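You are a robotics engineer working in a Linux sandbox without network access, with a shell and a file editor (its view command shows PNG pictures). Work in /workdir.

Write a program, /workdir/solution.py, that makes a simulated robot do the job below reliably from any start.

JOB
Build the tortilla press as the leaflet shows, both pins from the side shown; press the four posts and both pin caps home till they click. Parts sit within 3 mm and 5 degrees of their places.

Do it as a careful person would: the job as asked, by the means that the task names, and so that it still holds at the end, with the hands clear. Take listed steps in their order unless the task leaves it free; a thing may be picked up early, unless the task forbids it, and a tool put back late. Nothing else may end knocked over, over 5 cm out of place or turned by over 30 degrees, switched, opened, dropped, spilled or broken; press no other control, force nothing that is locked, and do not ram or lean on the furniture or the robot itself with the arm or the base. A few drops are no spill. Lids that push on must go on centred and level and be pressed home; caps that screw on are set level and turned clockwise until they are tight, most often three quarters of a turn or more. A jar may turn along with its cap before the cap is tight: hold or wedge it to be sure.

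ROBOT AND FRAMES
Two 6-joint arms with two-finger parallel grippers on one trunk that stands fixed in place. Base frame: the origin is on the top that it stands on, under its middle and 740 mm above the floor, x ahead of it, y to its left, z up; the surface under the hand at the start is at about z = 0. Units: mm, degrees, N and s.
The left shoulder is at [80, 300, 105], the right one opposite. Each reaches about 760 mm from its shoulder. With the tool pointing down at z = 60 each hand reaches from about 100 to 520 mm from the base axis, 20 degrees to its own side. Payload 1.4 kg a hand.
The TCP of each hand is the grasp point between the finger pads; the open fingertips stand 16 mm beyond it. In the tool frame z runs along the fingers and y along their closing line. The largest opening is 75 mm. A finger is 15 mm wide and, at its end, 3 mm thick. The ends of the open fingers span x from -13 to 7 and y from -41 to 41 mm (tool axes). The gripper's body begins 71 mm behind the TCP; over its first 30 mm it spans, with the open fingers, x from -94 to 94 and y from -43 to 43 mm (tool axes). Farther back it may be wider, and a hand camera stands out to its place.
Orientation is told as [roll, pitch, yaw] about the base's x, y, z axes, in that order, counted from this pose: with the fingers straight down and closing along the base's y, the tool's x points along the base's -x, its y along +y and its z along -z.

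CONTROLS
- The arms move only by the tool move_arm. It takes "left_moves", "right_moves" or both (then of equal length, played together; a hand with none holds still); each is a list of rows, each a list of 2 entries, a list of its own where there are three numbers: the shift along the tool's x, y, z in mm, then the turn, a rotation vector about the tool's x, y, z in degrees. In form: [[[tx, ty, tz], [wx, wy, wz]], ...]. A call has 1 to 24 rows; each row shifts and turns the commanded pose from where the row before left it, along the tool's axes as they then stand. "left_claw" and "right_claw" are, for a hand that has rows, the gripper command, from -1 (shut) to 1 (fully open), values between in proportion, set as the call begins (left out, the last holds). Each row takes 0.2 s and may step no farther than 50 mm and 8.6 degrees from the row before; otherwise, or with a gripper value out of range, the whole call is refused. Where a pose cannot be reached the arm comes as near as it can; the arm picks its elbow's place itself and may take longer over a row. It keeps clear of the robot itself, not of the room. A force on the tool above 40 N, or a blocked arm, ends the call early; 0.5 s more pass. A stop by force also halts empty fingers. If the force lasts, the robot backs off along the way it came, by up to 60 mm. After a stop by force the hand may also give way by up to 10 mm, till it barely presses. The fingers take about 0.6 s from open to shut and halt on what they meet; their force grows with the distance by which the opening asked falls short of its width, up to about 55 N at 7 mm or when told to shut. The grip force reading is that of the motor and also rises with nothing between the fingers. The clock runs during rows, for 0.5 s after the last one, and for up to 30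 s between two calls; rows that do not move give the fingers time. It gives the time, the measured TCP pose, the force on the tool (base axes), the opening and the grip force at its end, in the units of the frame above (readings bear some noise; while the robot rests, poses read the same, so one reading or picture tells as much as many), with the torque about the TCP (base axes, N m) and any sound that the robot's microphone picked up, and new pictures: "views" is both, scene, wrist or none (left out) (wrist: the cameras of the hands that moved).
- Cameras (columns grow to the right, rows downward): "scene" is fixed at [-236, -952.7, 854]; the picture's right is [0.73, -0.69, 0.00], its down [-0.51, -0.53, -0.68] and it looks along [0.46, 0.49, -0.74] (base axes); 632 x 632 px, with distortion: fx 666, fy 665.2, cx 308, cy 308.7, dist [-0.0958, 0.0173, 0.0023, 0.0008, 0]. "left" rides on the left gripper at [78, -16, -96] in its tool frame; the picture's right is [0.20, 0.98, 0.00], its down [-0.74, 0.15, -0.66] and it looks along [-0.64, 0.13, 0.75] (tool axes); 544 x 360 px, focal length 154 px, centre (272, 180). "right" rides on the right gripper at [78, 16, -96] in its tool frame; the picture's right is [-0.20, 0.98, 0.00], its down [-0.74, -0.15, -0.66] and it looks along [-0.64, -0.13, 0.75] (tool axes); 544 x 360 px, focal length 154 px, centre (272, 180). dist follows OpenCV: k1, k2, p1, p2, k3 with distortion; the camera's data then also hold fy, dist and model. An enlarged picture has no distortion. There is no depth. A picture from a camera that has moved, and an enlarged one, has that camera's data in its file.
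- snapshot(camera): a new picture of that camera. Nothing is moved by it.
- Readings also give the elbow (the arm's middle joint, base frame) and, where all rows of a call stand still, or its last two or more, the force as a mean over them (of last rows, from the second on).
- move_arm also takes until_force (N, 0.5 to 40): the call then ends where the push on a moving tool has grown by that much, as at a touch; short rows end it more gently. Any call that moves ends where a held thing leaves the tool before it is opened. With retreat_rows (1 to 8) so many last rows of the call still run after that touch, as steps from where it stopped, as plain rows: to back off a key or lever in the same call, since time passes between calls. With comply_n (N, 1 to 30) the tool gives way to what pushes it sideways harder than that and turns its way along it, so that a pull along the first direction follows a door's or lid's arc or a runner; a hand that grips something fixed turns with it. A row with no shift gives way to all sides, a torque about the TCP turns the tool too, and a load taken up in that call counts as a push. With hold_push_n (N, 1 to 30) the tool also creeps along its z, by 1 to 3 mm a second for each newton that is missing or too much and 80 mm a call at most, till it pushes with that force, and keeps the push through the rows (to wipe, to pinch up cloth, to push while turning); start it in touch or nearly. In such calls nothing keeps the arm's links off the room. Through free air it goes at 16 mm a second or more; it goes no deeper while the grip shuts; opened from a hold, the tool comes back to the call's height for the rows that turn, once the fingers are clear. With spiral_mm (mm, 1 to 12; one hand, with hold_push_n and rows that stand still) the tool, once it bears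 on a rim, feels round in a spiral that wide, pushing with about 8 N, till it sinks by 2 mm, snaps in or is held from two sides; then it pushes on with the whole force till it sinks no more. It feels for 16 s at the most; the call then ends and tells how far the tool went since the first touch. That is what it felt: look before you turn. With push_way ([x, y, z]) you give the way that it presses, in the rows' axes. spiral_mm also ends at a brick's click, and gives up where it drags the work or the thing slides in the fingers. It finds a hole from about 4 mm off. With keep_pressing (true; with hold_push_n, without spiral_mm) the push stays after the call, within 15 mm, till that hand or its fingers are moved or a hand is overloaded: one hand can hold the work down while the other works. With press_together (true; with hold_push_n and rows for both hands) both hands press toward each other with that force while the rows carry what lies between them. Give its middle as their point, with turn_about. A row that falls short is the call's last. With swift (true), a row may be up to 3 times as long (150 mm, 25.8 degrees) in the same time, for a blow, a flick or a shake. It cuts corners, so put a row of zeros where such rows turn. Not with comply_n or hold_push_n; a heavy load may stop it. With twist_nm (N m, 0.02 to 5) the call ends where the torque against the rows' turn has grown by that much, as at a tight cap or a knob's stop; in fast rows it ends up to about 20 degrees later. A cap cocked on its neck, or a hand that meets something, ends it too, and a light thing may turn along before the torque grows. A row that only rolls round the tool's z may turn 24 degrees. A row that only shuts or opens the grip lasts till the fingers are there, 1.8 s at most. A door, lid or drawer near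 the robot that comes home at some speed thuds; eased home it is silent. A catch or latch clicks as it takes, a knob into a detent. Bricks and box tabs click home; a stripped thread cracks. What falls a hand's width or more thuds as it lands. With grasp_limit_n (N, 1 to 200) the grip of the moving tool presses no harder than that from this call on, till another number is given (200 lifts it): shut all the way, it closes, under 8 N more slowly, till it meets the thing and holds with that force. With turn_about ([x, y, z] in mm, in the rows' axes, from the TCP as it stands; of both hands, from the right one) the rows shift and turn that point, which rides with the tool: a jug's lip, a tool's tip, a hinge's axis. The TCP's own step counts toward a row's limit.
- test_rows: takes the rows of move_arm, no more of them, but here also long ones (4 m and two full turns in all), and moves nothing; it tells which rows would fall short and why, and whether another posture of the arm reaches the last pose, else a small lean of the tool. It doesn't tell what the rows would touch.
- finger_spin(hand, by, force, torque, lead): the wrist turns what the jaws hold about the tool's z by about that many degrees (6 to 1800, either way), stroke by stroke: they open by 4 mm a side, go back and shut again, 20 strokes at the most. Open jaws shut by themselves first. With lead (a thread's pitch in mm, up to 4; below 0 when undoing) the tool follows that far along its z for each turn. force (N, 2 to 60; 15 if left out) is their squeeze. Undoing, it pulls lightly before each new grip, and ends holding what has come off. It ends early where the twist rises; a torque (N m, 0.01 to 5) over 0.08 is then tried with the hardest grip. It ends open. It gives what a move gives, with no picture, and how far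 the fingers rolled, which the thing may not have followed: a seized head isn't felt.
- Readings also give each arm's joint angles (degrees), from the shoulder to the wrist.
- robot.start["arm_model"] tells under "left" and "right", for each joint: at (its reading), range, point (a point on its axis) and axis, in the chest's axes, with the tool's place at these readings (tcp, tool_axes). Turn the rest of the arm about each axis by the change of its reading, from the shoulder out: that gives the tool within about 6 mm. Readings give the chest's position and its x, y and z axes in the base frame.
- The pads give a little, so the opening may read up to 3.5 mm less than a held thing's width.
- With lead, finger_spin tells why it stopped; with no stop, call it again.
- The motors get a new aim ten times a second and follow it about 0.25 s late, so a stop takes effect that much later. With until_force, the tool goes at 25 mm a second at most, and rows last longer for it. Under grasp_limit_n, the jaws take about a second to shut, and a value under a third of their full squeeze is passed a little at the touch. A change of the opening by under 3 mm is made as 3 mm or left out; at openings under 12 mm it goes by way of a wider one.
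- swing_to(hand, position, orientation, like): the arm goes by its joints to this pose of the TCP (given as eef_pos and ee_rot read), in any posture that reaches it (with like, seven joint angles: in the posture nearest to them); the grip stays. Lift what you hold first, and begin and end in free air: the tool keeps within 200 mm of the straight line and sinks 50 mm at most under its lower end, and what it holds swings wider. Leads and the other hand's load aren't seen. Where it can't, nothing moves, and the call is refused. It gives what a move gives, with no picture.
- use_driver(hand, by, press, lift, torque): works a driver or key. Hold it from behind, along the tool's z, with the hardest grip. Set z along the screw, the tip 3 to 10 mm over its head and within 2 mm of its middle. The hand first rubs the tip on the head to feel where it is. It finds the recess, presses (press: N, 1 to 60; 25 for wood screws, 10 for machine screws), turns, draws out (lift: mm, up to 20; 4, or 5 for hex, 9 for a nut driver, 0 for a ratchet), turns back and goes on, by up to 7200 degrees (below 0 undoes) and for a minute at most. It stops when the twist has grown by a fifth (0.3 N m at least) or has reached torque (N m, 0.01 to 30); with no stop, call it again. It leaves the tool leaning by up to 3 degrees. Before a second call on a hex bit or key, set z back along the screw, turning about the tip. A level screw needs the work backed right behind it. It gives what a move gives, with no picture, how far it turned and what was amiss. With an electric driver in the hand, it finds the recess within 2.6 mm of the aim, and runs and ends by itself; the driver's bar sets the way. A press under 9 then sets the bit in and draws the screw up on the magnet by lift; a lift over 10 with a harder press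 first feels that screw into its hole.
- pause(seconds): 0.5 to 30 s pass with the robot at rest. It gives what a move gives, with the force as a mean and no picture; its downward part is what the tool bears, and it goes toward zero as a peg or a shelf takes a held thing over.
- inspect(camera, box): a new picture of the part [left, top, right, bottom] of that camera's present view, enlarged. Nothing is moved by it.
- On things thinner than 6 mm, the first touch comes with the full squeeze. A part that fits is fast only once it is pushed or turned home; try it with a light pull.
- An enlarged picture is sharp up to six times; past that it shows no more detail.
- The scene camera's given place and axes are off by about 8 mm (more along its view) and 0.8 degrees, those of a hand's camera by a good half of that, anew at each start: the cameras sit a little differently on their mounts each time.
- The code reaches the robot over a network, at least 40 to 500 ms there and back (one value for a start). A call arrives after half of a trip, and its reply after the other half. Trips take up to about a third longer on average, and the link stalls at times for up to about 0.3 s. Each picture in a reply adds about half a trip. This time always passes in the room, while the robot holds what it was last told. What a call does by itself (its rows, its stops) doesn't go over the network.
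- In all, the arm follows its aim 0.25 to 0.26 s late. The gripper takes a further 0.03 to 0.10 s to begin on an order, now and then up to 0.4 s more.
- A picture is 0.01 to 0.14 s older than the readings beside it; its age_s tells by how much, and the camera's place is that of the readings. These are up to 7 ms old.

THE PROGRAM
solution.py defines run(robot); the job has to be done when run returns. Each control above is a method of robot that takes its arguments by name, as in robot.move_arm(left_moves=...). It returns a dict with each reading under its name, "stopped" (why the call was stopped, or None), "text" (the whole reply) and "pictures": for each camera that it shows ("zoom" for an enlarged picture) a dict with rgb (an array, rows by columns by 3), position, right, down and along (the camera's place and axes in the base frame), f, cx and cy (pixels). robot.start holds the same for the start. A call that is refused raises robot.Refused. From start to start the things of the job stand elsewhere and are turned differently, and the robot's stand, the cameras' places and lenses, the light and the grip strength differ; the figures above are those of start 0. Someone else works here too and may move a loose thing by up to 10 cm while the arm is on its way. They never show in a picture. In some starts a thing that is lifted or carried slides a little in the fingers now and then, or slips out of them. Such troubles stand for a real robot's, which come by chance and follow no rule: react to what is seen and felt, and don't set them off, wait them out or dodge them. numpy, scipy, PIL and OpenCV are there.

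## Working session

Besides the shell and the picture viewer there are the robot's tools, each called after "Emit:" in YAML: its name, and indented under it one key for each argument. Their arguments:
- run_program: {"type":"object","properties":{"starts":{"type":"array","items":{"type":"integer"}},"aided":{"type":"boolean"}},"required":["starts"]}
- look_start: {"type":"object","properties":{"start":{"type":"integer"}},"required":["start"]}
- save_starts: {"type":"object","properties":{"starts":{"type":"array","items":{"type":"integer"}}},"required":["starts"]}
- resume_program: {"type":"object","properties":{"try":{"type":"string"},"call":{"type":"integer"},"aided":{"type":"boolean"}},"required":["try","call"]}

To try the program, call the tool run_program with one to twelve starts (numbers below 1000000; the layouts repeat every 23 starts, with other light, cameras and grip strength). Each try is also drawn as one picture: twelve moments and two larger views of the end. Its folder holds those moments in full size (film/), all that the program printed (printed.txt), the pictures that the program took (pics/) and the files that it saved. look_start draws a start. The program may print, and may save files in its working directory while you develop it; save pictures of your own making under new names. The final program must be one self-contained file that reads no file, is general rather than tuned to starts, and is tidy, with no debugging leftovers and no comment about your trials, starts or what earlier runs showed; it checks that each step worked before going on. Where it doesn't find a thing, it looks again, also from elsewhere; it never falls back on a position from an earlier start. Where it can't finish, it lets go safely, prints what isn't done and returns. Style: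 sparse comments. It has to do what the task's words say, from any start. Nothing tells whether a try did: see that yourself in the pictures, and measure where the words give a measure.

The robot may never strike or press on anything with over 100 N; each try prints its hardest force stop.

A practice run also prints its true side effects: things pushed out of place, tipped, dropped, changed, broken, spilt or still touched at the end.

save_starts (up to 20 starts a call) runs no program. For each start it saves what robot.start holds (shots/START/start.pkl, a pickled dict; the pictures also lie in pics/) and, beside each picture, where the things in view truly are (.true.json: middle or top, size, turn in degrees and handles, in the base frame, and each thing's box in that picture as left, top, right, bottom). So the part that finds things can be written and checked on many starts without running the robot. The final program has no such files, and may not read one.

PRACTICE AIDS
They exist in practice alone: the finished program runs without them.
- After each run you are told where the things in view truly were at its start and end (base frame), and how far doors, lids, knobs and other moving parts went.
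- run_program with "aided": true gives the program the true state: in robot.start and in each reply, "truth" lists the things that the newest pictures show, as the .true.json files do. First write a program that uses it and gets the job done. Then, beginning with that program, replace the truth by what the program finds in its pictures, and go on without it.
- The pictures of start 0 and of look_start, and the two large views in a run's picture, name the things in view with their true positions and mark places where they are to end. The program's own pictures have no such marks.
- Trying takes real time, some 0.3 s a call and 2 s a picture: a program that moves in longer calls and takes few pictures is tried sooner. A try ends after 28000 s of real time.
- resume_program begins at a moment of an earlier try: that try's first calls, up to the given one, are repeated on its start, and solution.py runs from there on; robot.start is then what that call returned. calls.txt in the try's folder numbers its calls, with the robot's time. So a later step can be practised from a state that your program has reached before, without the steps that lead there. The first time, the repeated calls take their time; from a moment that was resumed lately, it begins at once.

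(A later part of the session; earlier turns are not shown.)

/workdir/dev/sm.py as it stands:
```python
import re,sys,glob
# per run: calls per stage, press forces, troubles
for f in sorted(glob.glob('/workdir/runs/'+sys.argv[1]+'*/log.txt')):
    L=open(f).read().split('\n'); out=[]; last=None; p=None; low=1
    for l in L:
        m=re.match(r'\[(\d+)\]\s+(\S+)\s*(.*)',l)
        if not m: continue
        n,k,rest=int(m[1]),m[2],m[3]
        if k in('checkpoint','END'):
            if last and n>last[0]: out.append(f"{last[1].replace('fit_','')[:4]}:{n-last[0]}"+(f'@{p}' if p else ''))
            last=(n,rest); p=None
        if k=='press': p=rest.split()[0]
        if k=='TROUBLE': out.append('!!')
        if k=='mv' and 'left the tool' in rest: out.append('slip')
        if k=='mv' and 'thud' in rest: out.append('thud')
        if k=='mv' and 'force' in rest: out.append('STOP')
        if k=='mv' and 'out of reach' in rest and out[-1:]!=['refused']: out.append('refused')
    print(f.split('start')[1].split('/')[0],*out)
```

Emit:
run_program:
  starts: [138,139,140,141,144,147,152,159]
  aided: true

```text
start 138: the program ran to its end; ended at 1205 s after 1176 calls; force stops 0; side effects: none; picture: runs/042_start138/film.png
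truly, at the start (base frame, mm): press base middle [289.0, -369.0, 14.0], turned -88.0 degrees; press lid middle [225.0, -131.0, 21.0], turned 58.0 degrees; press lever middle [389.0, -70.0, 25.0], turned -2.0 degrees; hinge pin middle [181.0, -699.0, 22.0], turned 0.0 degrees; hinge pin middle [236.0, -699.0, 22.0], turned 0.0 degrees; short post middle [398.0, -738.0, 8.0], turned 159.0 degrees; short post middle [102.0, -501.0, 8.0], turned -73.0 degrees; tall post middle [69.0, -693.0, 8.0], turned -45.0 degrees; tall post middle [402.0, -669.0, 8.0], turned -1.0 degrees; pin cap middle [288.0, -660.0, 17.0], turned -180.0 degrees; pin cap middle [288.0, -720.0, 17.0], turned -180.0 degrees; gift crate middle [297.0, 215.0, 20.0], turned -90.0 degrees; tortilla press leaflet middle [559.0, -427.0, 133.0], turned -89.0 degrees; cactus jelly jar middle [270.0, 45.0, 41.0], turned -90.0 degrees; post rack middle [205.0, -545.0, 10.0], turned -90.0 degrees; cactus jelly jar middle [160.0, 45.0, 41.0], turned -90.0 degrees
truly, at the end (base frame, mm): press base middle [289.0, -367.0, 14.0], turned -88.0 degrees; press lid middle [302.0, -366.0, 48.0], turned -88.0 degrees; press lever middle [300.0, -367.0, 94.0], turned -88.0 degrees; hinge pin middle [186.0, -373.0, 81.0], turned -178.0 degrees; hinge pin middle [389.0, -365.0, 56.0], turned 2.0 degrees; short post middle [390.0, -387.0, 42.0], turned 92.0 degrees; short post middle [388.0, -339.0, 42.0], turned 92.0 degrees; tall post middle [186.0, -395.0, 54.0], turned 93.0 degrees; tall post middle [184.0, -348.0, 54.0], turned -87.0 degrees; pin cap middle [388.0, -322.0, 56.0], turned -178.0 degrees; pin cap middle [184.0, -330.0, 81.0], turned 2.0 degrees; post rack middle [205.0, -545.0, 10.0], turned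 -90.0 degrees; gift crate middle [297.0, 215.0, 20.0], turned -90.0 degrees; pin board middle [236.0, -695.0, 11.0], turned -90.0 degrees
Trouble: the right hand was stopped on its way.
Trouble: the right hand was stopped on its way.
Trouble: the right hand was stopped on its way.
Trouble: the right hand was stopped on its way.
Trouble: the pin is not seen where it was expected.
The press is built.

start 139: the program ran to its end; ended at 926 s after 761 calls; force stops 0; side effects: none; picture: runs/042_start139/film.png
truly, at the start (base frame, mm): press base middle [345.0, -28.0, 14.0], turned -92.0 degrees; press lid middle [233.0, 165.0, 21.0], turned 87.0 degrees; press lever middle [350.0, 296.0, 25.0], turned 88.0 degrees; hinge pin middle [200.0, -365.0, 22.0], turned 11.0 degrees; hinge pin middle [253.0, -354.0, 22.0], turned 11.0 degrees; short post middle [157.0, -69.0, 8.0], turned -125.0 degrees; short post middle [440.0, -227.0, 8.0], turned 37.0 degrees; tall post middle [84.0, -74.0, 8.0], turned -108.0 degrees; tall post middle [410.0, -376.0, 8.0], turned 179.0 degrees; pin cap middle [297.0, -305.0, 17.0], turned -169.0 degrees; pin cap middle [309.0, -364.0, 17.0], turned -169.0 degrees; cactus jelly jar middle [320.0, 395.0, 41.0], turned -90.0 degrees; pin board middle [252.0, -350.0, 11.0], turned -79.0 degrees; post rack middle [255.0, -195.0, 10.0], turned -90.0 degrees; cactus jelly jar middle [210.0, 395.0, 41.0], turned -90.0 degrees; tortilla press leaflet middle [601.0, -72.0, 133.0], turned -88.0 degrees
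truly, at the end (base frame, mm): press base middle [345.0, -28.0, 14.0], turned -92.0 degrees; press lid middle [357.0, -29.0, 48.0], turned -92.0 degrees; press lever middle [350.0, 296.0, 25.0], turned 88.0 degrees; hinge pin middle [200.0, -365.0, 22.0], turned 11.0 degrees; hinge pin middle [274.0, -334.0, 15.0], turned 56.0 degrees; short post middle [444.0, -55.0, 42.0], turned -92.0 degrees; tall post middle [240.0, -48.0, 54.0], turned -92.0 degrees; pin cap middle [297.0, -305.0, 17.0], turned -169.0 degrees; pin cap middle [309.0, -364.0, 17.0], turned -169.0 degrees; cactus jelly jar middle [210.0, 395.0, 41.0], turned -90.0 degrees; cactus jelly jar middle [320.0, 395.0, 41.0], turned -90.0 degrees; gift crate middle [347.0, 565.0, 20.0], turned -90.0 degrees; pin board middle [252.0, -350.0, 11.0], turned -79.0 degrees; post rack middle [255.0, -195.0, 10.0], turned -90.0 degrees
Trouble: the right hand was stopped on its way.
Trouble: the right hand was stopped on its way.
Trouble: the left hand was stopped on its way.
Trouble: the right hand was stopped on its way.
Trouble: no hand can bring the pin to its place.
Trouble: no hand can bring the pin to its place.
Trouble: no hand can bring the pin to its place.
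Trouble: no hand can bring the pin to its place.
Trouble: no hand can bring the pin to its place.
Trouble: no hand can bring the pin to its place.
Trouble: no hand can bring the pin to its place.
Trouble: no hand can bring the pin to its place.
Trouble: no hand can bring the pin to its place.
Trouble: no hand can bring the pin to its place.
Trouble: no hand can bring the pin to its place.
Not done: the lid's pin, the lid's cap, the check of the lid, the lever, the lever's pin, the lever's cap, the check of the lever.

start 140: the program ran to its end; ended at 1605 s after 936 calls; force stops 0; side effects: none; picture: runs/042_start140/film.png
truly, at the start (base frame, mm): press base middle [346.0, -217.0, 14.0], turned -91.0 degrees; press lid middle [221.0, 40.0, 21.0], turned -82.0 degrees; press lever middle [384.0, 34.0, 25.0], turned -1.0 degrees; hinge pin middle [245.0, -544.0, 22.0], turned -6.0 degrees; hinge pin middle [300.0, -549.0, 22.0], turned -6.0 degrees; short post middle [70.0, -591.0, 8.0], turned -46.0 degrees; short post middle [475.0, -356.0, 8.0], turned 54.0 degrees; tall post middle [385.0, -374.0, 8.0], turned 171.0 degrees; tall post middle [461.0, -478.0, 8.0], turned 131.0 degrees; pin cap middle [356.0, -516.0, 17.0], turned 174.0 degrees; pin cap middle [350.0, -576.0, 17.0], turned 174.0 degrees; cactus jelly jar middle [320.0, 195.0, 41.0], turned -90.0 degrees; gift crate middle [347.0, 365.0, 20.0], turned -90.0 degrees; pin board middle [300.0, -545.0, 11.0], turned -96.0 degrees; post rack middle [255.0, -395.0, 10.0], turned -90.0 degrees; cactus jelly jar middle [210.0, 195.0, 41.0], turned -90.0 degrees
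truly, at the end (base frame, mm): press base middle [345.0, -212.0, 14.0], turned -89.0 degrees; press lid middle [358.0, -211.0, 48.0], turned -89.0 degrees; press lever middle [356.0, -212.0, 95.0], turned -89.0 degrees; hinge pin middle [242.0, -217.0, 81.0], turned 1.0 degrees; hinge pin middle [445.0, -211.0, 56.0], turned 2.0 degrees; short post middle [446.0, -233.0, 42.0], turned -88.0 degrees; short post middle [445.0, -186.0, 42.0], turned -88.0 degrees; tall post middle [241.0, -191.0, 54.0], turned 92.0 degrees; tall post middle [242.0, -238.0, 54.0], turned -88.0 degrees; pin cap middle [444.0, -168.0, 56.0], turned 2.0 degrees; pin cap middle [241.0, -173.0, 81.0], turned -179.0 degrees; post rack middle [255.0, -395.0, 10.0], turned -90.0 degrees; pin board middle [299.0, -545.0, 11.0], turned -97.0 degrees; gift crate middle [347.0, 365.0, 20.0], turned -90.0 degrees; cactus jelly jar middle [210.0, 195.0, 41.0], turned -90.0 degrees; cactus jelly jar middle [320.0, 195.0, 41.0], turned -90.0 degrees
Trouble: the right hand was stopped on its way.
Trouble: the right hand was stopped on its way.
Trouble: the right hand was stopped on its way.
Trouble: the left hand was stopped on its way.
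Trouble: the pin is not seen where it was expected.
Trouble: the pin is not seen where it was expected.
The press is built.

start 141: the program ran to its end; ended at 1166 s after 893 calls; force stops 0; side effects: none; picture: runs/042_start141/film.png
truly, at the start (base frame, mm): press base middle [345.0, 71.0, 14.0], turned -93.0 degrees; press lid middle [271.0, 305.0, 21.0], turned 48.0 degrees; press lever middle [449.0, 351.0, 25.0], turned 8.0 degrees; hinge pin middle [315.0, -247.0, 22.0], turned -11.0 degrees; hinge pin middle [369.0, -258.0, 22.0], turned -11.0 degrees; short post middle [134.0, -226.0, 8.0], turned 86.0 degrees; short post middle [157.0, -29.0, 8.0], turned 176.0 degrees; tall post middle [113.0, -94.0, 8.0], turned 174.0 degrees; tall post middle [148.0, 30.0, 8.0], turned -12.0 degrees; pin cap middle [428.0, -230.0, 17.0], turned 169.0 degrees; pin cap middle [416.0, -289.0, 17.0], turned 169.0 degrees; pin board middle [369.0, -254.0, 11.0], turned -101.0 degrees; cactus jelly jar middle [320.0, 495.0, 41.0], turned -90.0 degrees; post rack middle [255.0, -95.0, 10.0], turned -90.0 degrees; cactus jelly jar middle [210.0, 495.0, 41.0], turned -90.0 degrees; tortilla press leaflet middle [605.0, 22.0, 133.0], turned -92.0 degrees
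truly, at the end (base frame, mm): press base middle [345.0, 73.0, 14.0], turned -93.0 degrees; press lid middle [356.0, 72.0, 48.0], turned -93.0 degrees; press lever middle [355.0, 73.0, 94.0], turned -93.0 degrees; hinge pin middle [444.0, 66.0, 56.0], turned 177.0 degrees; hinge pin middle [241.0, 76.0, 81.0], turned -3.0 degrees; short post middle [443.0, 44.0, 42.0], turned -93.0 degrees; short post middle [446.0, 92.0, 42.0], turned 87.0 degrees; tall post middle [240.0, 55.0, 54.0], turned 87.0 degrees; tall post middle [242.0, 102.0, 54.0], turned -93.0 degrees; pin cap middle [447.0, 109.0, 56.0], turned 177.0 degrees; pin cap middle [243.0, 119.0, 81.0], turned 177.0 degrees; cactus jelly jar middle [210.0, 495.0, 41.0], turned -90.0 degrees; cactus jelly jar middle [320.0, 495.0, 41.0], turned -90.0 degrees; gift crate middle [347.0, 665.0, 20.0], turned -90.0 degrees; pin board middle [369.0, -254.0, 11.0], turned -101.0 degrees
Trouble: the right hand was stopped on its way.
Trouble: the left hand was stopped on its way.
Trouble: the cap is not seen where it was expected.
Trouble: the left hand was stopped on its way.
The press is built.

start 144: the program ran to its end; ended at 942 s after 756 calls; force stops 0; side effects: none; picture: runs/042_start144/film.png
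truly, at the start (base frame, mm): press base middle [358.0, -328.0, 14.0], turned -92.0 degrees; press lid middle [189.0, -80.0, 21.0], turned -98.0 degrees; press lever middle [417.0, -81.0, 25.0], turned -7.0 degrees; hinge pin middle [221.0, -656.0, 22.0], turned 2.0 degrees; hinge pin middle [276.0, -654.0, 22.0], turned 2.0 degrees; short post middle [390.0, -463.0, 8.0], turned -38.0 degrees; short post middle [57.0, -504.0, 8.0], turned -103.0 degrees; tall post middle [452.0, -659.0, 8.0], turned -51.0 degrees; tall post middle [382.0, -532.0, 8.0], turned -151.0 degrees; pin cap middle [328.0, -613.0, 17.0], turned -178.0 degrees; pin cap middle [330.0, -673.0, 17.0], turned -178.0 degrees; gift crate middle [347.0, 265.0, 20.0], turned -90.0 degrees; pin board middle [276.0, -650.0, 11.0], turned -88.0 degrees; cactus jelly jar middle [320.0, 95.0, 41.0], turned -90.0 degrees; post rack middle [255.0, -495.0, 10.0], turned -90.0 degrees; cactus jelly jar middle [210.0, 95.0, 41.0], turned -90.0 degrees
truly, at the end (base frame, mm): press base middle [358.0, -328.0, 14.0], turned -93.0 degrees; press lid middle [370.0, -329.0, 48.0], turned -92.0 degrees; press lever middle [369.0, -328.0, 94.0], turned -93.0 degrees; hinge pin middle [254.0, -325.0, 81.0], turned -2.0 degrees; hinge pin middle [458.0, -334.0, 56.0], turned -2.0 degrees; short post middle [459.0, -309.0, 42.0], turned 88.0 degrees; short post middle [457.0, -356.0, 42.0], turned 88.0 degrees; tall post middle [253.0, -347.0, 54.0], turned 88.0 degrees; tall post middle [255.0, -300.0, 54.0], turned -93.0 degrees; pin cap middle [459.0, -291.0, 56.0], turned 178.0 degrees; pin cap middle [256.0, -282.0, 81.0], turned 178.0 degrees; post rack middle [255.0, -495.0, 10.0], turned -90.0 degrees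; gift crate middle [347.0, 265.0, 20.0], turned -90.0 degrees; pin board middle [277.0, -650.0, 11.0], turned -87.0 degrees; cactus jelly jar middle [210.0, 95.0, 41.0], turned -90.0 degrees
Trouble: the right hand was stopped on its way.
Trouble: the right hand was stopped on its way.
Trouble: the tall post is not seen where it was expected.
Trouble: the left hand was stopped on its way.
Trouble: the right hand was stopped on its way.
The press is built.

start 147: the program ran to its end; ended at 800 s after 657 calls; force stops 0; side effects: none; picture: runs/042_start147/film.png
truly, at the start (base frame, mm): press base middle [343.0, -10.0, 14.0], turned -89.0 degrees; press lid middle [265.0, 243.0, 21.0], turned 6.0 degrees; press lever middle [436.0, 264.0, 25.0], turned 5.0 degrees; hinge pin middle [156.0, -362.0, 22.0], turned -4.0 degrees; hinge pin middle [211.0, -365.0, 22.0], turned -4.0 degrees; short post middle [446.0, -213.0, 8.0], turned -118.0 degrees; short post middle [122.0, -121.0, 8.0], turned 44.0 degrees; tall post middle [154.0, 17.0, 8.0], turned 124.0 degrees; tall post middle [410.0, -145.0, 42.0], turned 145.0 degrees; pin cap middle [266.0, -330.0, 17.0], turned 176.0 degrees; pin cap middle [262.0, -390.0, 17.0], turned 176.0 degrees; cactus jelly jar middle [320.0, 395.0, 41.0], turned -90.0 degrees; post rack middle [255.0, -195.0, 10.0], turned -90.0 degrees; cactus jelly jar middle [210.0, 395.0, 41.0], turned -90.0 degrees; pin board middle [211.0, -361.0, 11.0], turned -94.0 degrees; gift crate middle [347.0, 565.0, 20.0], turned -90.0 degrees
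truly, at the end (base frame, mm): press base middle [342.0, -11.0, 14.0], turned -89.0 degrees; press lid middle [355.0, -11.0, 48.0], turned -89.0 degrees; press lever middle [436.0, 264.0, 25.0], turned 5.0 degrees; hinge pin middle [156.0, -362.0, 22.0], turned -4.0 degrees; hinge pin middle [211.0, -365.0, 22.0], turned -4.0 degrees; short post middle [442.0, 14.0, 42.0], turned 91.0 degrees; short post middle [443.0, -33.0, 42.0], turned -89.0 degrees; tall post middle [239.0, -36.0, 54.0], turned 91.0 degrees; tall post middle [238.0, 11.0, 54.0], turned -89.0 degrees; pin cap middle [266.0, -330.0, 17.0], turned 176.0 degrees; pin cap middle [262.0, -390.0, 17.0], turned 176.0 degrees; pin board middle [211.0, -361.0, 11.0], turned -94.0 degrees; post rack middle [256.0, -196.0, 10.0], turned -89.0 degrees; cactus jelly jar middle [210.0, 395.0, 41.0], turned -90.0 degrees; gift crate middle [347.0, 565.0, 20.0], turned -90.0 degrees
Trouble: the short post is not seen where it was expected.
Trouble: the right hand does not get to its aim.
Trouble: the right hand was stopped on its way.
Trouble: no hand can bring the pin to its place.
Trouble: no hand can bring the pin to its place.
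Trouble: no hand can bring the pin to its place.
Trouble: no hand can bring the pin to its place.
Trouble: no hand can bring the pin to its place.
Trouble: no hand can bring the pin to its place.
Trouble: no hand can bring the pin to its place.
Trouble: no hand can bring the pin to its place.
Trouble: no hand can bring the pin to its place.
Trouble: no hand can bring the pin to its place.
Trouble: no hand can bring the pin to its place.
Trouble: no hand can bring the pin to its place.
Not done: the lid's pin, the lid's cap, the check of the lid, the lever, the lever's pin, the lever's cap, the check of the lever.

start 152: the program ran to its end; ended at 1339 s after 895 calls; force stops 0; side effects: none; picture: runs/042_start152/film.png
truly, at the start (base frame, mm): press base middle [297.0, -17.0, 14.0], turned -89.0 degrees; press lid middle [242.0, 235.0, 21.0], turned -91.0 degrees; press lever middle [502.0, 240.0, 25.0], turned 25.0 degrees; hinge pin middle [199.0, -368.0, 22.0], turned 2.0 degrees; hinge pin middle [254.0, -365.0, 22.0], turned 2.0 degrees; short post middle [148.0, -226.0, 8.0], turned 109.0 degrees; short post middle [227.0, -257.0, 8.0], turned -60.0 degrees; tall post middle [425.0, -280.0, 8.0], turned 59.0 degrees; tall post middle [79.0, -86.0, 8.0], turned -148.0 degrees; pin cap middle [305.0, -324.0, 17.0], turned -178.0 degrees; pin cap middle [308.0, -384.0, 17.0], turned -178.0 degrees; cactus jelly jar middle [320.0, 395.0, 41.0], turned -90.0 degrees; pin board middle [254.0, -361.0, 11.0], turned -88.0 degrees; post rack middle [258.0, -190.0, 10.0], turned -90.0 degrees; cactus jelly jar middle [210.0, 395.0, 41.0], turned -90.0 degrees; tortilla press leaflet middle [596.0, -124.0, 133.0], turned -90.0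 degrees
truly, at the end (base frame, mm): press base middle [297.0, -18.0, 14.0], turned -89.0 degrees; press lid middle [310.0, -17.0, 48.0], turned -89.0 degrees; press lever middle [548.0, 269.0, 15.0], turned -151.0 degrees; hinge pin middle [200.0, -368.0, 22.0], turned 3.0 degrees; hinge pin middle [397.0, -18.0, 56.0], turned -178.0 degrees; tall post middle [194.0, -44.0, 54.0], turned -89.0 degrees; tall post middle [193.0, 3.0, 54.0], turned 91.0 degrees; pin cap middle [312.0, -383.0, 17.0], turned 3.0 degrees; gift crate middle [347.0, 565.0, 20.0], turned -90.0 degrees; pin board middle [254.0, -361.0, 11.0], turned -87.0 degrees; cactus jelly jar middle [210.0, 395.0, 41.0], turned -90.0 degrees; cactus jelly jar middle [320.0, 395.0, 41.0], turned -90.0 degrees; post rack middle [258.0, -190.0, 10.0], turned -90.0 degrees
Trouble: the right hand was stopped on its way.
Trouble: the left hand was stopped on its way.
Trouble: the lever is not seen where it was expected.
Trouble: the lever is not seen where it was expected.
Trouble: the lever is not seen where it was expected.
Trouble: the lever is not seen where it was expected.
Trouble: the lever is not seen where it was expected.
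Trouble: the lever is not seen where it was expected.
Trouble: the lever is not seen where it was expected.
Trouble: the lever is not seen where it was expected.
Trouble: the lever is not seen where it was expected.
Trouble: the lever is not seen where it was expected.
Trouble: the lever is not seen where it was expected.
Not done: the lever, the lever's pin, the lever's cap, the check of the lever.

start 159: the program ran to its end; ended at 722 s after 823 calls; force stops 0; side effects: none; picture: runs/042_start159/film.png
truly, at the start (base frame, mm): press base middle [300.0, 93.0, 14.0], turned 88.0 degrees; press lid middle [249.0, 313.0, 21.0], turned -105.0 degrees; press lever middle [557.0, 275.0, 25.0], turned -93.0 degrees; hinge pin middle [233.0, -260.0, 22.0], turned -3.0 degrees; hinge pin middle [288.0, -262.0, 22.0], turned -3.0 degrees; short post middle [415.0, -71.0, 8.0], turned 125.0 degrees; short post middle [127.0, -74.0, 8.0], turned 162.0 degrees; tall post middle [438.0, -284.0, 8.0], turned 159.0 degrees; tall post middle [32.0, -140.0, 8.0], turned 163.0 degrees; pin cap middle [342.0, -225.0, 17.0], turned 178.0 degrees; pin cap middle [340.0, -285.0, 17.0], turned 178.0 degrees; pin board middle [288.0, -258.0, 11.0], turned -92.0 degrees; cactus jelly jar middle [320.0, 495.0, 41.0], turned -90.0 degrees; post rack middle [255.0, -95.0, 10.0], turned -90.0 degrees; cactus jelly jar middle [210.0, 495.0, 41.0], turned -90.0 degrees; tortilla press leaflet middle [602.0, -84.0, 133.0], turned -89.0 degrees
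truly, at the end (base frame, mm): press base middle [301.0, 93.0, 14.0], turned 88.0 degrees; press lid middle [288.0, 93.0, 48.0], turned 88.0 degrees; press lever middle [557.0, 275.0, 25.0], turned -93.0 degrees; hinge pin middle [233.0, -260.0, 22.0], turned -2.0 degrees; hinge pin middle [311.0, -195.0, 12.0], turned 169.0 degrees; short post middle [200.0, 73.0, 42.0], turned 88.0 degrees; short post middle [201.0, 120.0, 42.0], turned 89.0 degrees; tall post middle [405.0, 114.0, 54.0], turned -92.0 degrees; tall post middle [404.0, 67.0, 54.0], turned -92.0 degrees; pin cap middle [342.0, -225.0, 17.0], turned 178.0 degrees; pin cap middle [340.0, -285.0, 17.0], turned 178.0 degrees; cactus jelly jar middle [210.0, 495.0, 41.0], turned -90.0 degrees; cactus jelly jar middle [320.0, 495.0, 41.0], turned -90.0 degrees; gift crate middle [347.0, 665.0, 20.0], turned -90.0 degrees; pin board middle [288.0, -258.0, 11.0], turned -92.0 degrees
Trouble: the right hand was stopped on its way.
Trouble: the left hand was stopped on its way.
Trouble: the right hand was stopped on its way.
Trouble: no hand can bring the pin to its place.
Trouble: no hand can bring the pin to its place.
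Trouble: no hand can bring the pin to its place.
Trouble: no hand can bring the pin to its place.
Trouble: no hand can bring the pin to its place.
Trouble: no hand can bring the pin to its place.
Trouble: no hand can bring the pin to its place.
Trouble: no hand can bring the pin to its place.
Trouble: no hand can bring the pin to its place.
Trouble: no hand can bring the pin to its place.
Trouble: no hand can bring the pin to its place.
Not done: the lid's pin, the lid's cap, the check of the lid, the lever, the lever's pin, the lever's cap, the check of the lever.
```

```bash
cd /workdir; python3 dev/sm.py 042 | cut -c1-260; for s in 138 139 140 141 144 147 152 159; do echo == $s; grep -E "DROP|FOUND|TROUBLE" runs/042_start$s/log.txt | grep -v "stopped on its way" | sed "s/\['attempt.*//" | uniq -f1 | cut -c1-200 | head -16; done
```

```text
138 post:156@22 post:80@10 !! post:27 !! post:45 post:49@14 post:47@26 lay:41 pin:64 cap:92@26 revi:10 !! lay:38 lay:42 !! pin:61 revi:5 !! lay:81 revi:5 lay:47 cap:223@26 revi:10 lay:2
139 post:49@10 post:43@22 !! post:64 !! post:33 post:37@6 post:57@10 !! lay:35 lay:67 !! pin:28 revi:5 !! lay:18 revi:5 !! lay:18 revi:5 !! lay:18 revi:5 !! lay:18 revi:5 !! lay:18 revi:5 !! lay:18 revi:5 !! lay:18 revi:5 !! lay:18 revi:5 !! lay:18 revi:5 !! l
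140 post:46@18 post:48@6 !! post:29 !! post:62 post:60@18 post:65@10 !! lay:33 lay:35 pin:52 !! cap:58 cap:43@26 revi:9 lay:41 !! pin:45 revi:5 !! lay:49 revi:5 lay:39 cap:70@14 revi:9 lay:2
141 post:77@18 post:80@18 post:51@22 thud !! post:54 post:51@10 lay:54 pin:44 thud !! cap:92 !! cap:89 cap:41@34 revi:9 !! lay:26 lay:43 pin:43 cap:77@34 revi:9 lay:2
144 post:45@18 post:60@18 !! post:27 !! post:45 post:44@18 slip !! post:52 post:53@10 lay:36 pin:45 !! cap:56 cap:41@18 revi:10 !! lay:25 lay:35 pin:46 cap:81@26 revi:10 lay:2
147 post:60@14 !! post:42 refused !! post:36 post:82@18 post:28@30 !! post:54 post:56@26 lay:35 !! pin:22 !! pin:18 !! pin:18 !! pin:18 !! pin:18 !! pin:18 !! pin:18 !! pin:18 !! pin:18 !! pin:18 !! pin:18 pin:6
152 post:60@18 post:67@18 !! post:67 post:72@18 post:47@22 lay:42 pin:41 cap:64@18 revi:9 !! lay:54 !! lay:23 !! lay:38 !! lay:23 !! lay:26 !! lay:23 !! lay:23 !! lay:26 !! lay:37 !! lay:41 !! lay:23 lay:22
159 post:49@6 post:52@14 !! post:78 !! post:43 post:24@22 post:65@10 lay:64 !! pin:38 revi:5 !! lay:28 revi:5 !! lay:29 revi:5 !! lay:29 revi:5 !! lay:29 revi:5 !! lay:29 revi:5 !! lay:29 revi:5 !! lay:29 revi:5 !! lay:29 revi:5 !! lay:29 revi:5 !! lay:29 revi
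== 138
[300] DROP tall post row 1 of 25 [ 398. -658.   59.]
[314] FOUND [([68.0, -686.0, 8.0], np.float64(0.0)), ([400.0, -653.0, 8.0], np.float64(0.0))] TRUE [([69.0, -693.0, 8.0], -45, 90), ([401.0, -662.0, 8.0], -10, 90)]
[345] DROP tall post row 1 of 15 [ 260. -414.  106.]
[359] FOUND [([68.0, -686.0, 8.0], np.float64(0.0)), ([256.0, -338.0, 35.0], np.float64(26.9))] TRUE [([69.0, -693.0, 8.0], -45, 90), ([259.0, -347.0, 35.0], 126, 90)]
[677] DROP lever row 1 of 16 [387. -58.  74.]
[700] FOUND [([395.0, -61.0, 25.0], 0)] TRUE [([398.0, -70.0, 25.0], -1, 0)]
[755] DROP pin row 5 of 10 [ 201. -572.  112.]
[803] FOUND [([225.0, -649.0, 17.0], np.float64(8.1))] TRUE [([223.0, -656.0, 12.0], 12, 90), ([389.0, -365.0, 56.0], 3, 90)]
[847] TROUBLE the pin is not seen where it was expected 
[889] FOUND [([290.0, -223.0, 9.0], np.float64(0.0))] TRUE [([293.0, -231.0, 7.0], 57, 94), ([389.0, -365.0, 56.0], 3, 90)]
== 139
[238] DROP tall post row 6 of 12 [282. -39. 103.]
[260] FOUND [([415.0, -376.0, 8.0], np.float64(0.0)), ([251.0, -75.0, 35.0], np.float64(26.9))] TRUE [([245.0, -82.0, 35.0], 111, 90), ([410.0, -376.0, 8.0], 179, 90)]
[271] DROP tall post row 4 of 22 [270. -77.  99.]
[293] FOUND [([415.0, -376.0, 8.0], np.float64(0.0)), ([270.0, -78.0, 35.0], np.float64(26.8))] TRUE [([266.0, -82.0, 35.0], -156, 90), ([410.0, -376.0, 8.0], 179, 90)]
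[400] DROP lid row 0 of 8 [240. 169.  55.]
[422] FOUND [([242.0, 167.0, 21.0], 0)] TRUE [([237.0, 164.0, 21.0], 87, 0)]
[503] DROP pin row 1 of 11 [ 279. -344.   61.]
[517] FOUND [([203.0, -364.0, 23.0], None), ([280.0, -331.0, 17.0], np.float64(8.0))] TRUE [([200.0, -365.0, 22.0], 11, 90), ([274.0, -334.0, 15.0], 56, 94)]
[526] TROUBLE no hand can bring the pin to its place 
[540] FOUND [([203.0, -363.0, 23.0], None), ([278.0, -332.0, 17.0], np.float64(8.0))] TRUE [([200.0, -365.0, 22.0], 11, 90), ([274.0, -334.0, 15.0], 56, 94)]
[549] TROUBLE no hand can bring the pin to its place 
[563] FOUND [([204.0, -363.0, 23.0], None), ([278.0, -332.0, 17.0], np.float64(8.0))] TRUE [([200.0, -365.0, 22.0], 11, 90), ([274.0, -334.0, 15.0], 56, 94)]
[572] TROUBLE no hand can bring the pin to its place 
[586] FOUND [([204.0, -363.0, 23.0], None), ([278.0, -331.0, 17.0], np.float64(8.0))] TRUE [([200.0, -365.0, 22.0], 11, 90), ([274.0, -334.0, 15.0], 56, 94)]
[595] TROUBLE no hand can bring the pin to its place 
[609] FOUND [([205.0, -362.0, 23.0], None), ([279.0, -331.0, 17.0], np.float64(8.0))] TRUE [([200.0, -365.0, 22.0], 11, 90), ([274.0, -334.0, 15.0], 56, 94)]
== 140
[240] DROP tall post row 4 of 15 [ 359. -353.   60.]
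[254] FOUND [([452.0, -508.0, 8.0], np.float64(0.0)), ([359.0, -385.0, 8.0], np.float64(0.0))] TRUE [([366.0, -357.0, 8.0], -31, 90), ([461.0, -478.0, 8.0], 131, 90)]
[302] DROP tall post row 0 of 6 [ 314. -296.  106.]
[316] FOUND [([452.0, -508.0, 8.0], np.float64(0.0)), ([382.0, -279.0, 35.0], np.float64(26.8))] TRUE [([388.0, -251.0, 35.0], 81, 90), ([461.0, -478.0, 8.0], 131, 90)]
[452] DROP lid row 1 of 16 [215.  13.  70.]
[474] FOUND [([218.0, 15.0, 21.0], 0)] TRUE [([224.0, 40.0, 21.0], -82, 0)]
[595] DROP cap row 6 of 10 [ 380. -157.  116.]
[619] FOUND [([344.0, -601.0, 17.0], None), ([422.0, -16.0, 9.0], np.float64(0.0))] TRUE [([427.0, 9.0, 9.0], -7, 89), ([349.0, -575.0, 17.0], 174, 90)]
[735] TROUBLE the pin is not seen where it was expected 
[757] FOUND [([344.0, -601.0, 17.0], None)] TRUE [([444.0, -168.0, 56.0], 2, 90), ([349.0, -575.0, 17.0], 174, 90)]
[768] TROUBLE the pin is not seen where it was expected 
[811] FOUND [([344.0, -601.0, 17.0], None)] TRUE [([444.0, -168.0, 56.0], 2, 90), ([349.0, -575.0, 17.0], 174, 90)]
== 141
[283] DROP tall post row 6 of 22 [183. -42. 129.]
[313] FOUND [([182.0, -24.0, 16.0], np.float64(0.0))] TRUE [([175.0, -21.0, 16.0], -84, 90), ([243.0, 100.0, 54.0], -93, 0)]
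[501] DROP cap row 5 of 9 [389. 174. 101.]
[554] FOUND [([422.0, -289.0, 17.0], None), ([388.0, 173.0, 9.0], np.float64(0.0))] TRUE [([382.0, 175.0, 9.0], -164, 89), ([416.0, -289.0, 17.0], 169, 90)]
[567] TROUBLE the cap is not seen where it was expected 
[643] FOUND [([422.0, -289.0, 17.0], None), ([387.0, 170.0, 9.0], np.float64(0.0))] TRUE [([381.0, 172.0, 9.0], -177, 89), ([416.0, -289.0, 17.0], 169, 90)]
[705] DROP lever row 0 of 17 [454. 355.  60.]
[719] FOUND [([462.0, 352.0, 25.0], 0)] TRUE [([453.0, 352.0, 25.0], 6, 0)]
== 144
[161] DROP tall post row 1 of 16 [ 376. -526.   58.]
[175] FOUND [([447.0, -654.0, 8.0], np.float64(0.0)), ([373.0, -520.0, 8.0], np.float64(0.0))] TRUE [([452.0, -659.0, 8.0], -51, 90), ([379.0, -526.0, 8.0], -141, 90)]
[205] DROP tall post row 1 of 25 [ 352. -275.   73.]
[220] FOUND [([447.0, -654.0, 8.0], np.float64(0.0)), ([351.0, -274.0, 35.0], np.float64(26.8))] TRUE [([452.0, -659.0, 8.0], -51, 90), ([356.0, -280.0, 35.0], -43, 90)]
[296] TROUBLE the tall post is not seen where it was expected 
[316] FOUND [([351.0, -216.0, 23.0], None)] TRUE [([356.0, -221.0, 25.0], 88, 66), ([255.0, -300.0, 54.0], -92, 0)]
[484] DROP cap row 3 of 14 [ 305. -194.   81.]
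[506] FOUND [([325.0, -668.0, 17.0], None), ([305.0, -191.0, 9.0], np.float64(0.0))] TRUE [([311.0, -200.0, 9.0], 49, 90), ([331.0, -673.0, 17.0], -177, 90)]
[568] DROP lever row 6 of 15 [ 416. -184.  128.]
[582] FOUND [([422.0, -192.0, 56.0], None)] TRUE [([430.0, -195.0, 52.0], -54, 18)]
== 147
[132] TROUBLE the short post is not seen where it was expected 
[179] TROUBLE the right hand does not get to its aim 
[341] DROP tall post row 5 of 6 [256. -27. 101.]
[358] FOUND [([200.0, -107.0, 8.0], np.float64(0.0))] TRUE [([193.0, -116.0, 8.0], 3, 90), ([239.0, 12.0, 54.0], -89, 0)]
[453] TROUBLE no hand can bring the pin to its place 
[471] FOUND [] TRUE [([239.0, -36.0, 54.0], 91, 0), ([238.0, 11.0, 54.0], -89, 0)]
[475] TROUBLE no hand can bring the pin to its place 
[489] FOUND [] TRUE [([239.0, -36.0, 54.0], 91, 0), ([238.0, 11.0, 54.0], -89, 0)]
[493] TROUBLE no hand can bring the pin to its place 
[507] FOUND [] TRUE [([239.0, -36.0, 54.0], 91, 0), ([238.0, 11.0, 54.0], -89, 0)]
[511] TROUBLE no hand can bring the pin to its place 
[525] FOUND [] TRUE [([239.0, -36.0, 54.0], 91, 0), ([238.0, 11.0, 54.0], -89, 0)]
[529] TROUBLE no hand can bring the pin to its place 
[543] FOUND [] TRUE [([239.0, -36.0, 54.0], 91, 0), ([238.0, 11.0, 54.0], -89, 0)]
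[547] TROUBLE no hand can bring the pin to its place 
[561] FOUND [] TRUE [([239.0, -36.0, 54.0], 91, 0), ([238.0, 11.0, 54.0], -89, 0)]
== 152
[239] DROP tall post row 4 of 5 [203.   1.  99.]
[261] FOUND [([426.0, -288.0, 8.0], np.float64(0.0)), ([143.0, 18.0, 25.0], None)] TRUE [([425.0, -280.0, 8.0], 59, 90), ([139.0, 19.0, 24.0], 1, 112)]
[552] DROP lever row 2 of 24 [506. 231.  90.]
[590] FOUND [([540.0, 252.0, 25.0], 0)] TRUE [([544.0, 268.0, 15.0], -150, 90)]
[593] TROUBLE the lever is not seen where it was expected 
[613] FOUND [([542.0, 249.0, 28.0], None)] TRUE [([544.0, 268.0, 15.0], -150, 90)]
[624] TROUBLE the lever is not seen where it was expected 
[651] FOUND [([547.0, 249.0, 31.0], None)] TRUE [([549.0, 271.0, 15.0], -151, 90)]
[654] TROUBLE the lever is not seen where it was expected 
[674] FOUND [([547.0, 251.0, 25.0], 0)] TRUE [([549.0, 271.0, 15.0], -151, 90)]
[680] TROUBLE the lever is not seen where it was expected 
[700] FOUND [([547.0, 251.0, 25.0], 0)] TRUE [([549.0, 271.0, 15.0], -151, 90)]
[703] TROUBLE the lever is not seen where it was expected 
[723] FOUND [([547.0, 250.0, 25.0], 0)] TRUE [([549.0, 271.0, 15.0], -151, 90)]
[726] TROUBLE the lever is not seen where it was expected 
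[746] FOUND [([547.0, 251.0, 25.0], 0)] TRUE [([549.0, 271.0, 15.0], -151, 90)]
== 159
[211] DROP tall post row 1 of 25 [292.  42.  80.]
[225] FOUND [([439.0, -276.0, 8.0], np.float64(0.0)), ([293.0, 45.0, 35.0], np.float64(26.9))] TRUE [([438.0, -284.0, 8.0], 159, 90), ([294.0, 37.0, 35.0], 170, 90)]
[254] DROP tall post row 0 of 6 [326. 157. 105.]
[268] FOUND [([439.0, -276.0, 8.0], np.float64(0.0)), ([328.0, 158.0, 69.0], np.float64(26.8))] TRUE [([438.0, -284.0, 8.0], 159, 90), ([329.0, 149.0, 69.0], -91, 0)]
[437] DROP pin row 5 of 18 [ 332. -211.   69.]
[459] FOUND [([238.0, -257.0, 23.0], None), ([314.0, -189.0, 9.0], np.float64(0.0))] TRUE [([233.0, -260.0, 22.0], -2, 90), ([311.0, -195.0, 12.0], 169, 99)]
[481] TROUBLE no hand can bring the pin to its place 
[492] FOUND [([238.0, -257.0, 23.0], None), ([310.0, -190.0, 9.0], np.float64(0.0))] TRUE [([233.0, -260.0, 22.0], -2, 90), ([311.0, -195.0, 12.0], 169, 99)]
[515] TROUBLE no hand can bring the pin to its place 
[526] FOUND [([238.0, -257.0, 23.0], None), ([310.0, -191.0, 9.0], np.float64(0.0))] TRUE [([233.0, -260.0, 22.0], -2, 90), ([311.0, -195.0, 12.0], 169, 99)]
[549] TROUBLE no hand can bring the pin to its place 
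[560] FOUND [([238.0, -257.0, 23.0], None), ([310.0, -191.0, 9.0], np.float64(0.0))] TRUE [([233.0, -260.0, 22.0], -2, 90), ([311.0, -195.0, 12.0], 169, 99)]
[583] TROUBLE no hand can bring the pin to its place 
[594] FOUND [([238.0, -257.0, 23.0], None), ([309.0, -191.0, 9.0], np.float64(0.0))] TRUE [([233.0, -260.0, 22.0], -2, 90), ([311.0, -195.0, 12.0], 169, 99)]
[617] TROUBLE no hand can bring the pin to its place 
[628] FOUND [([238.0, -257.0, 23.0], None), ([310.0, -191.0, 9.0], np.float64(0.0))] TRUE [([233.0, -260.0, 22.0], -2, 90), ([311.0, -195.0, 12.0], 169, 99)]
```

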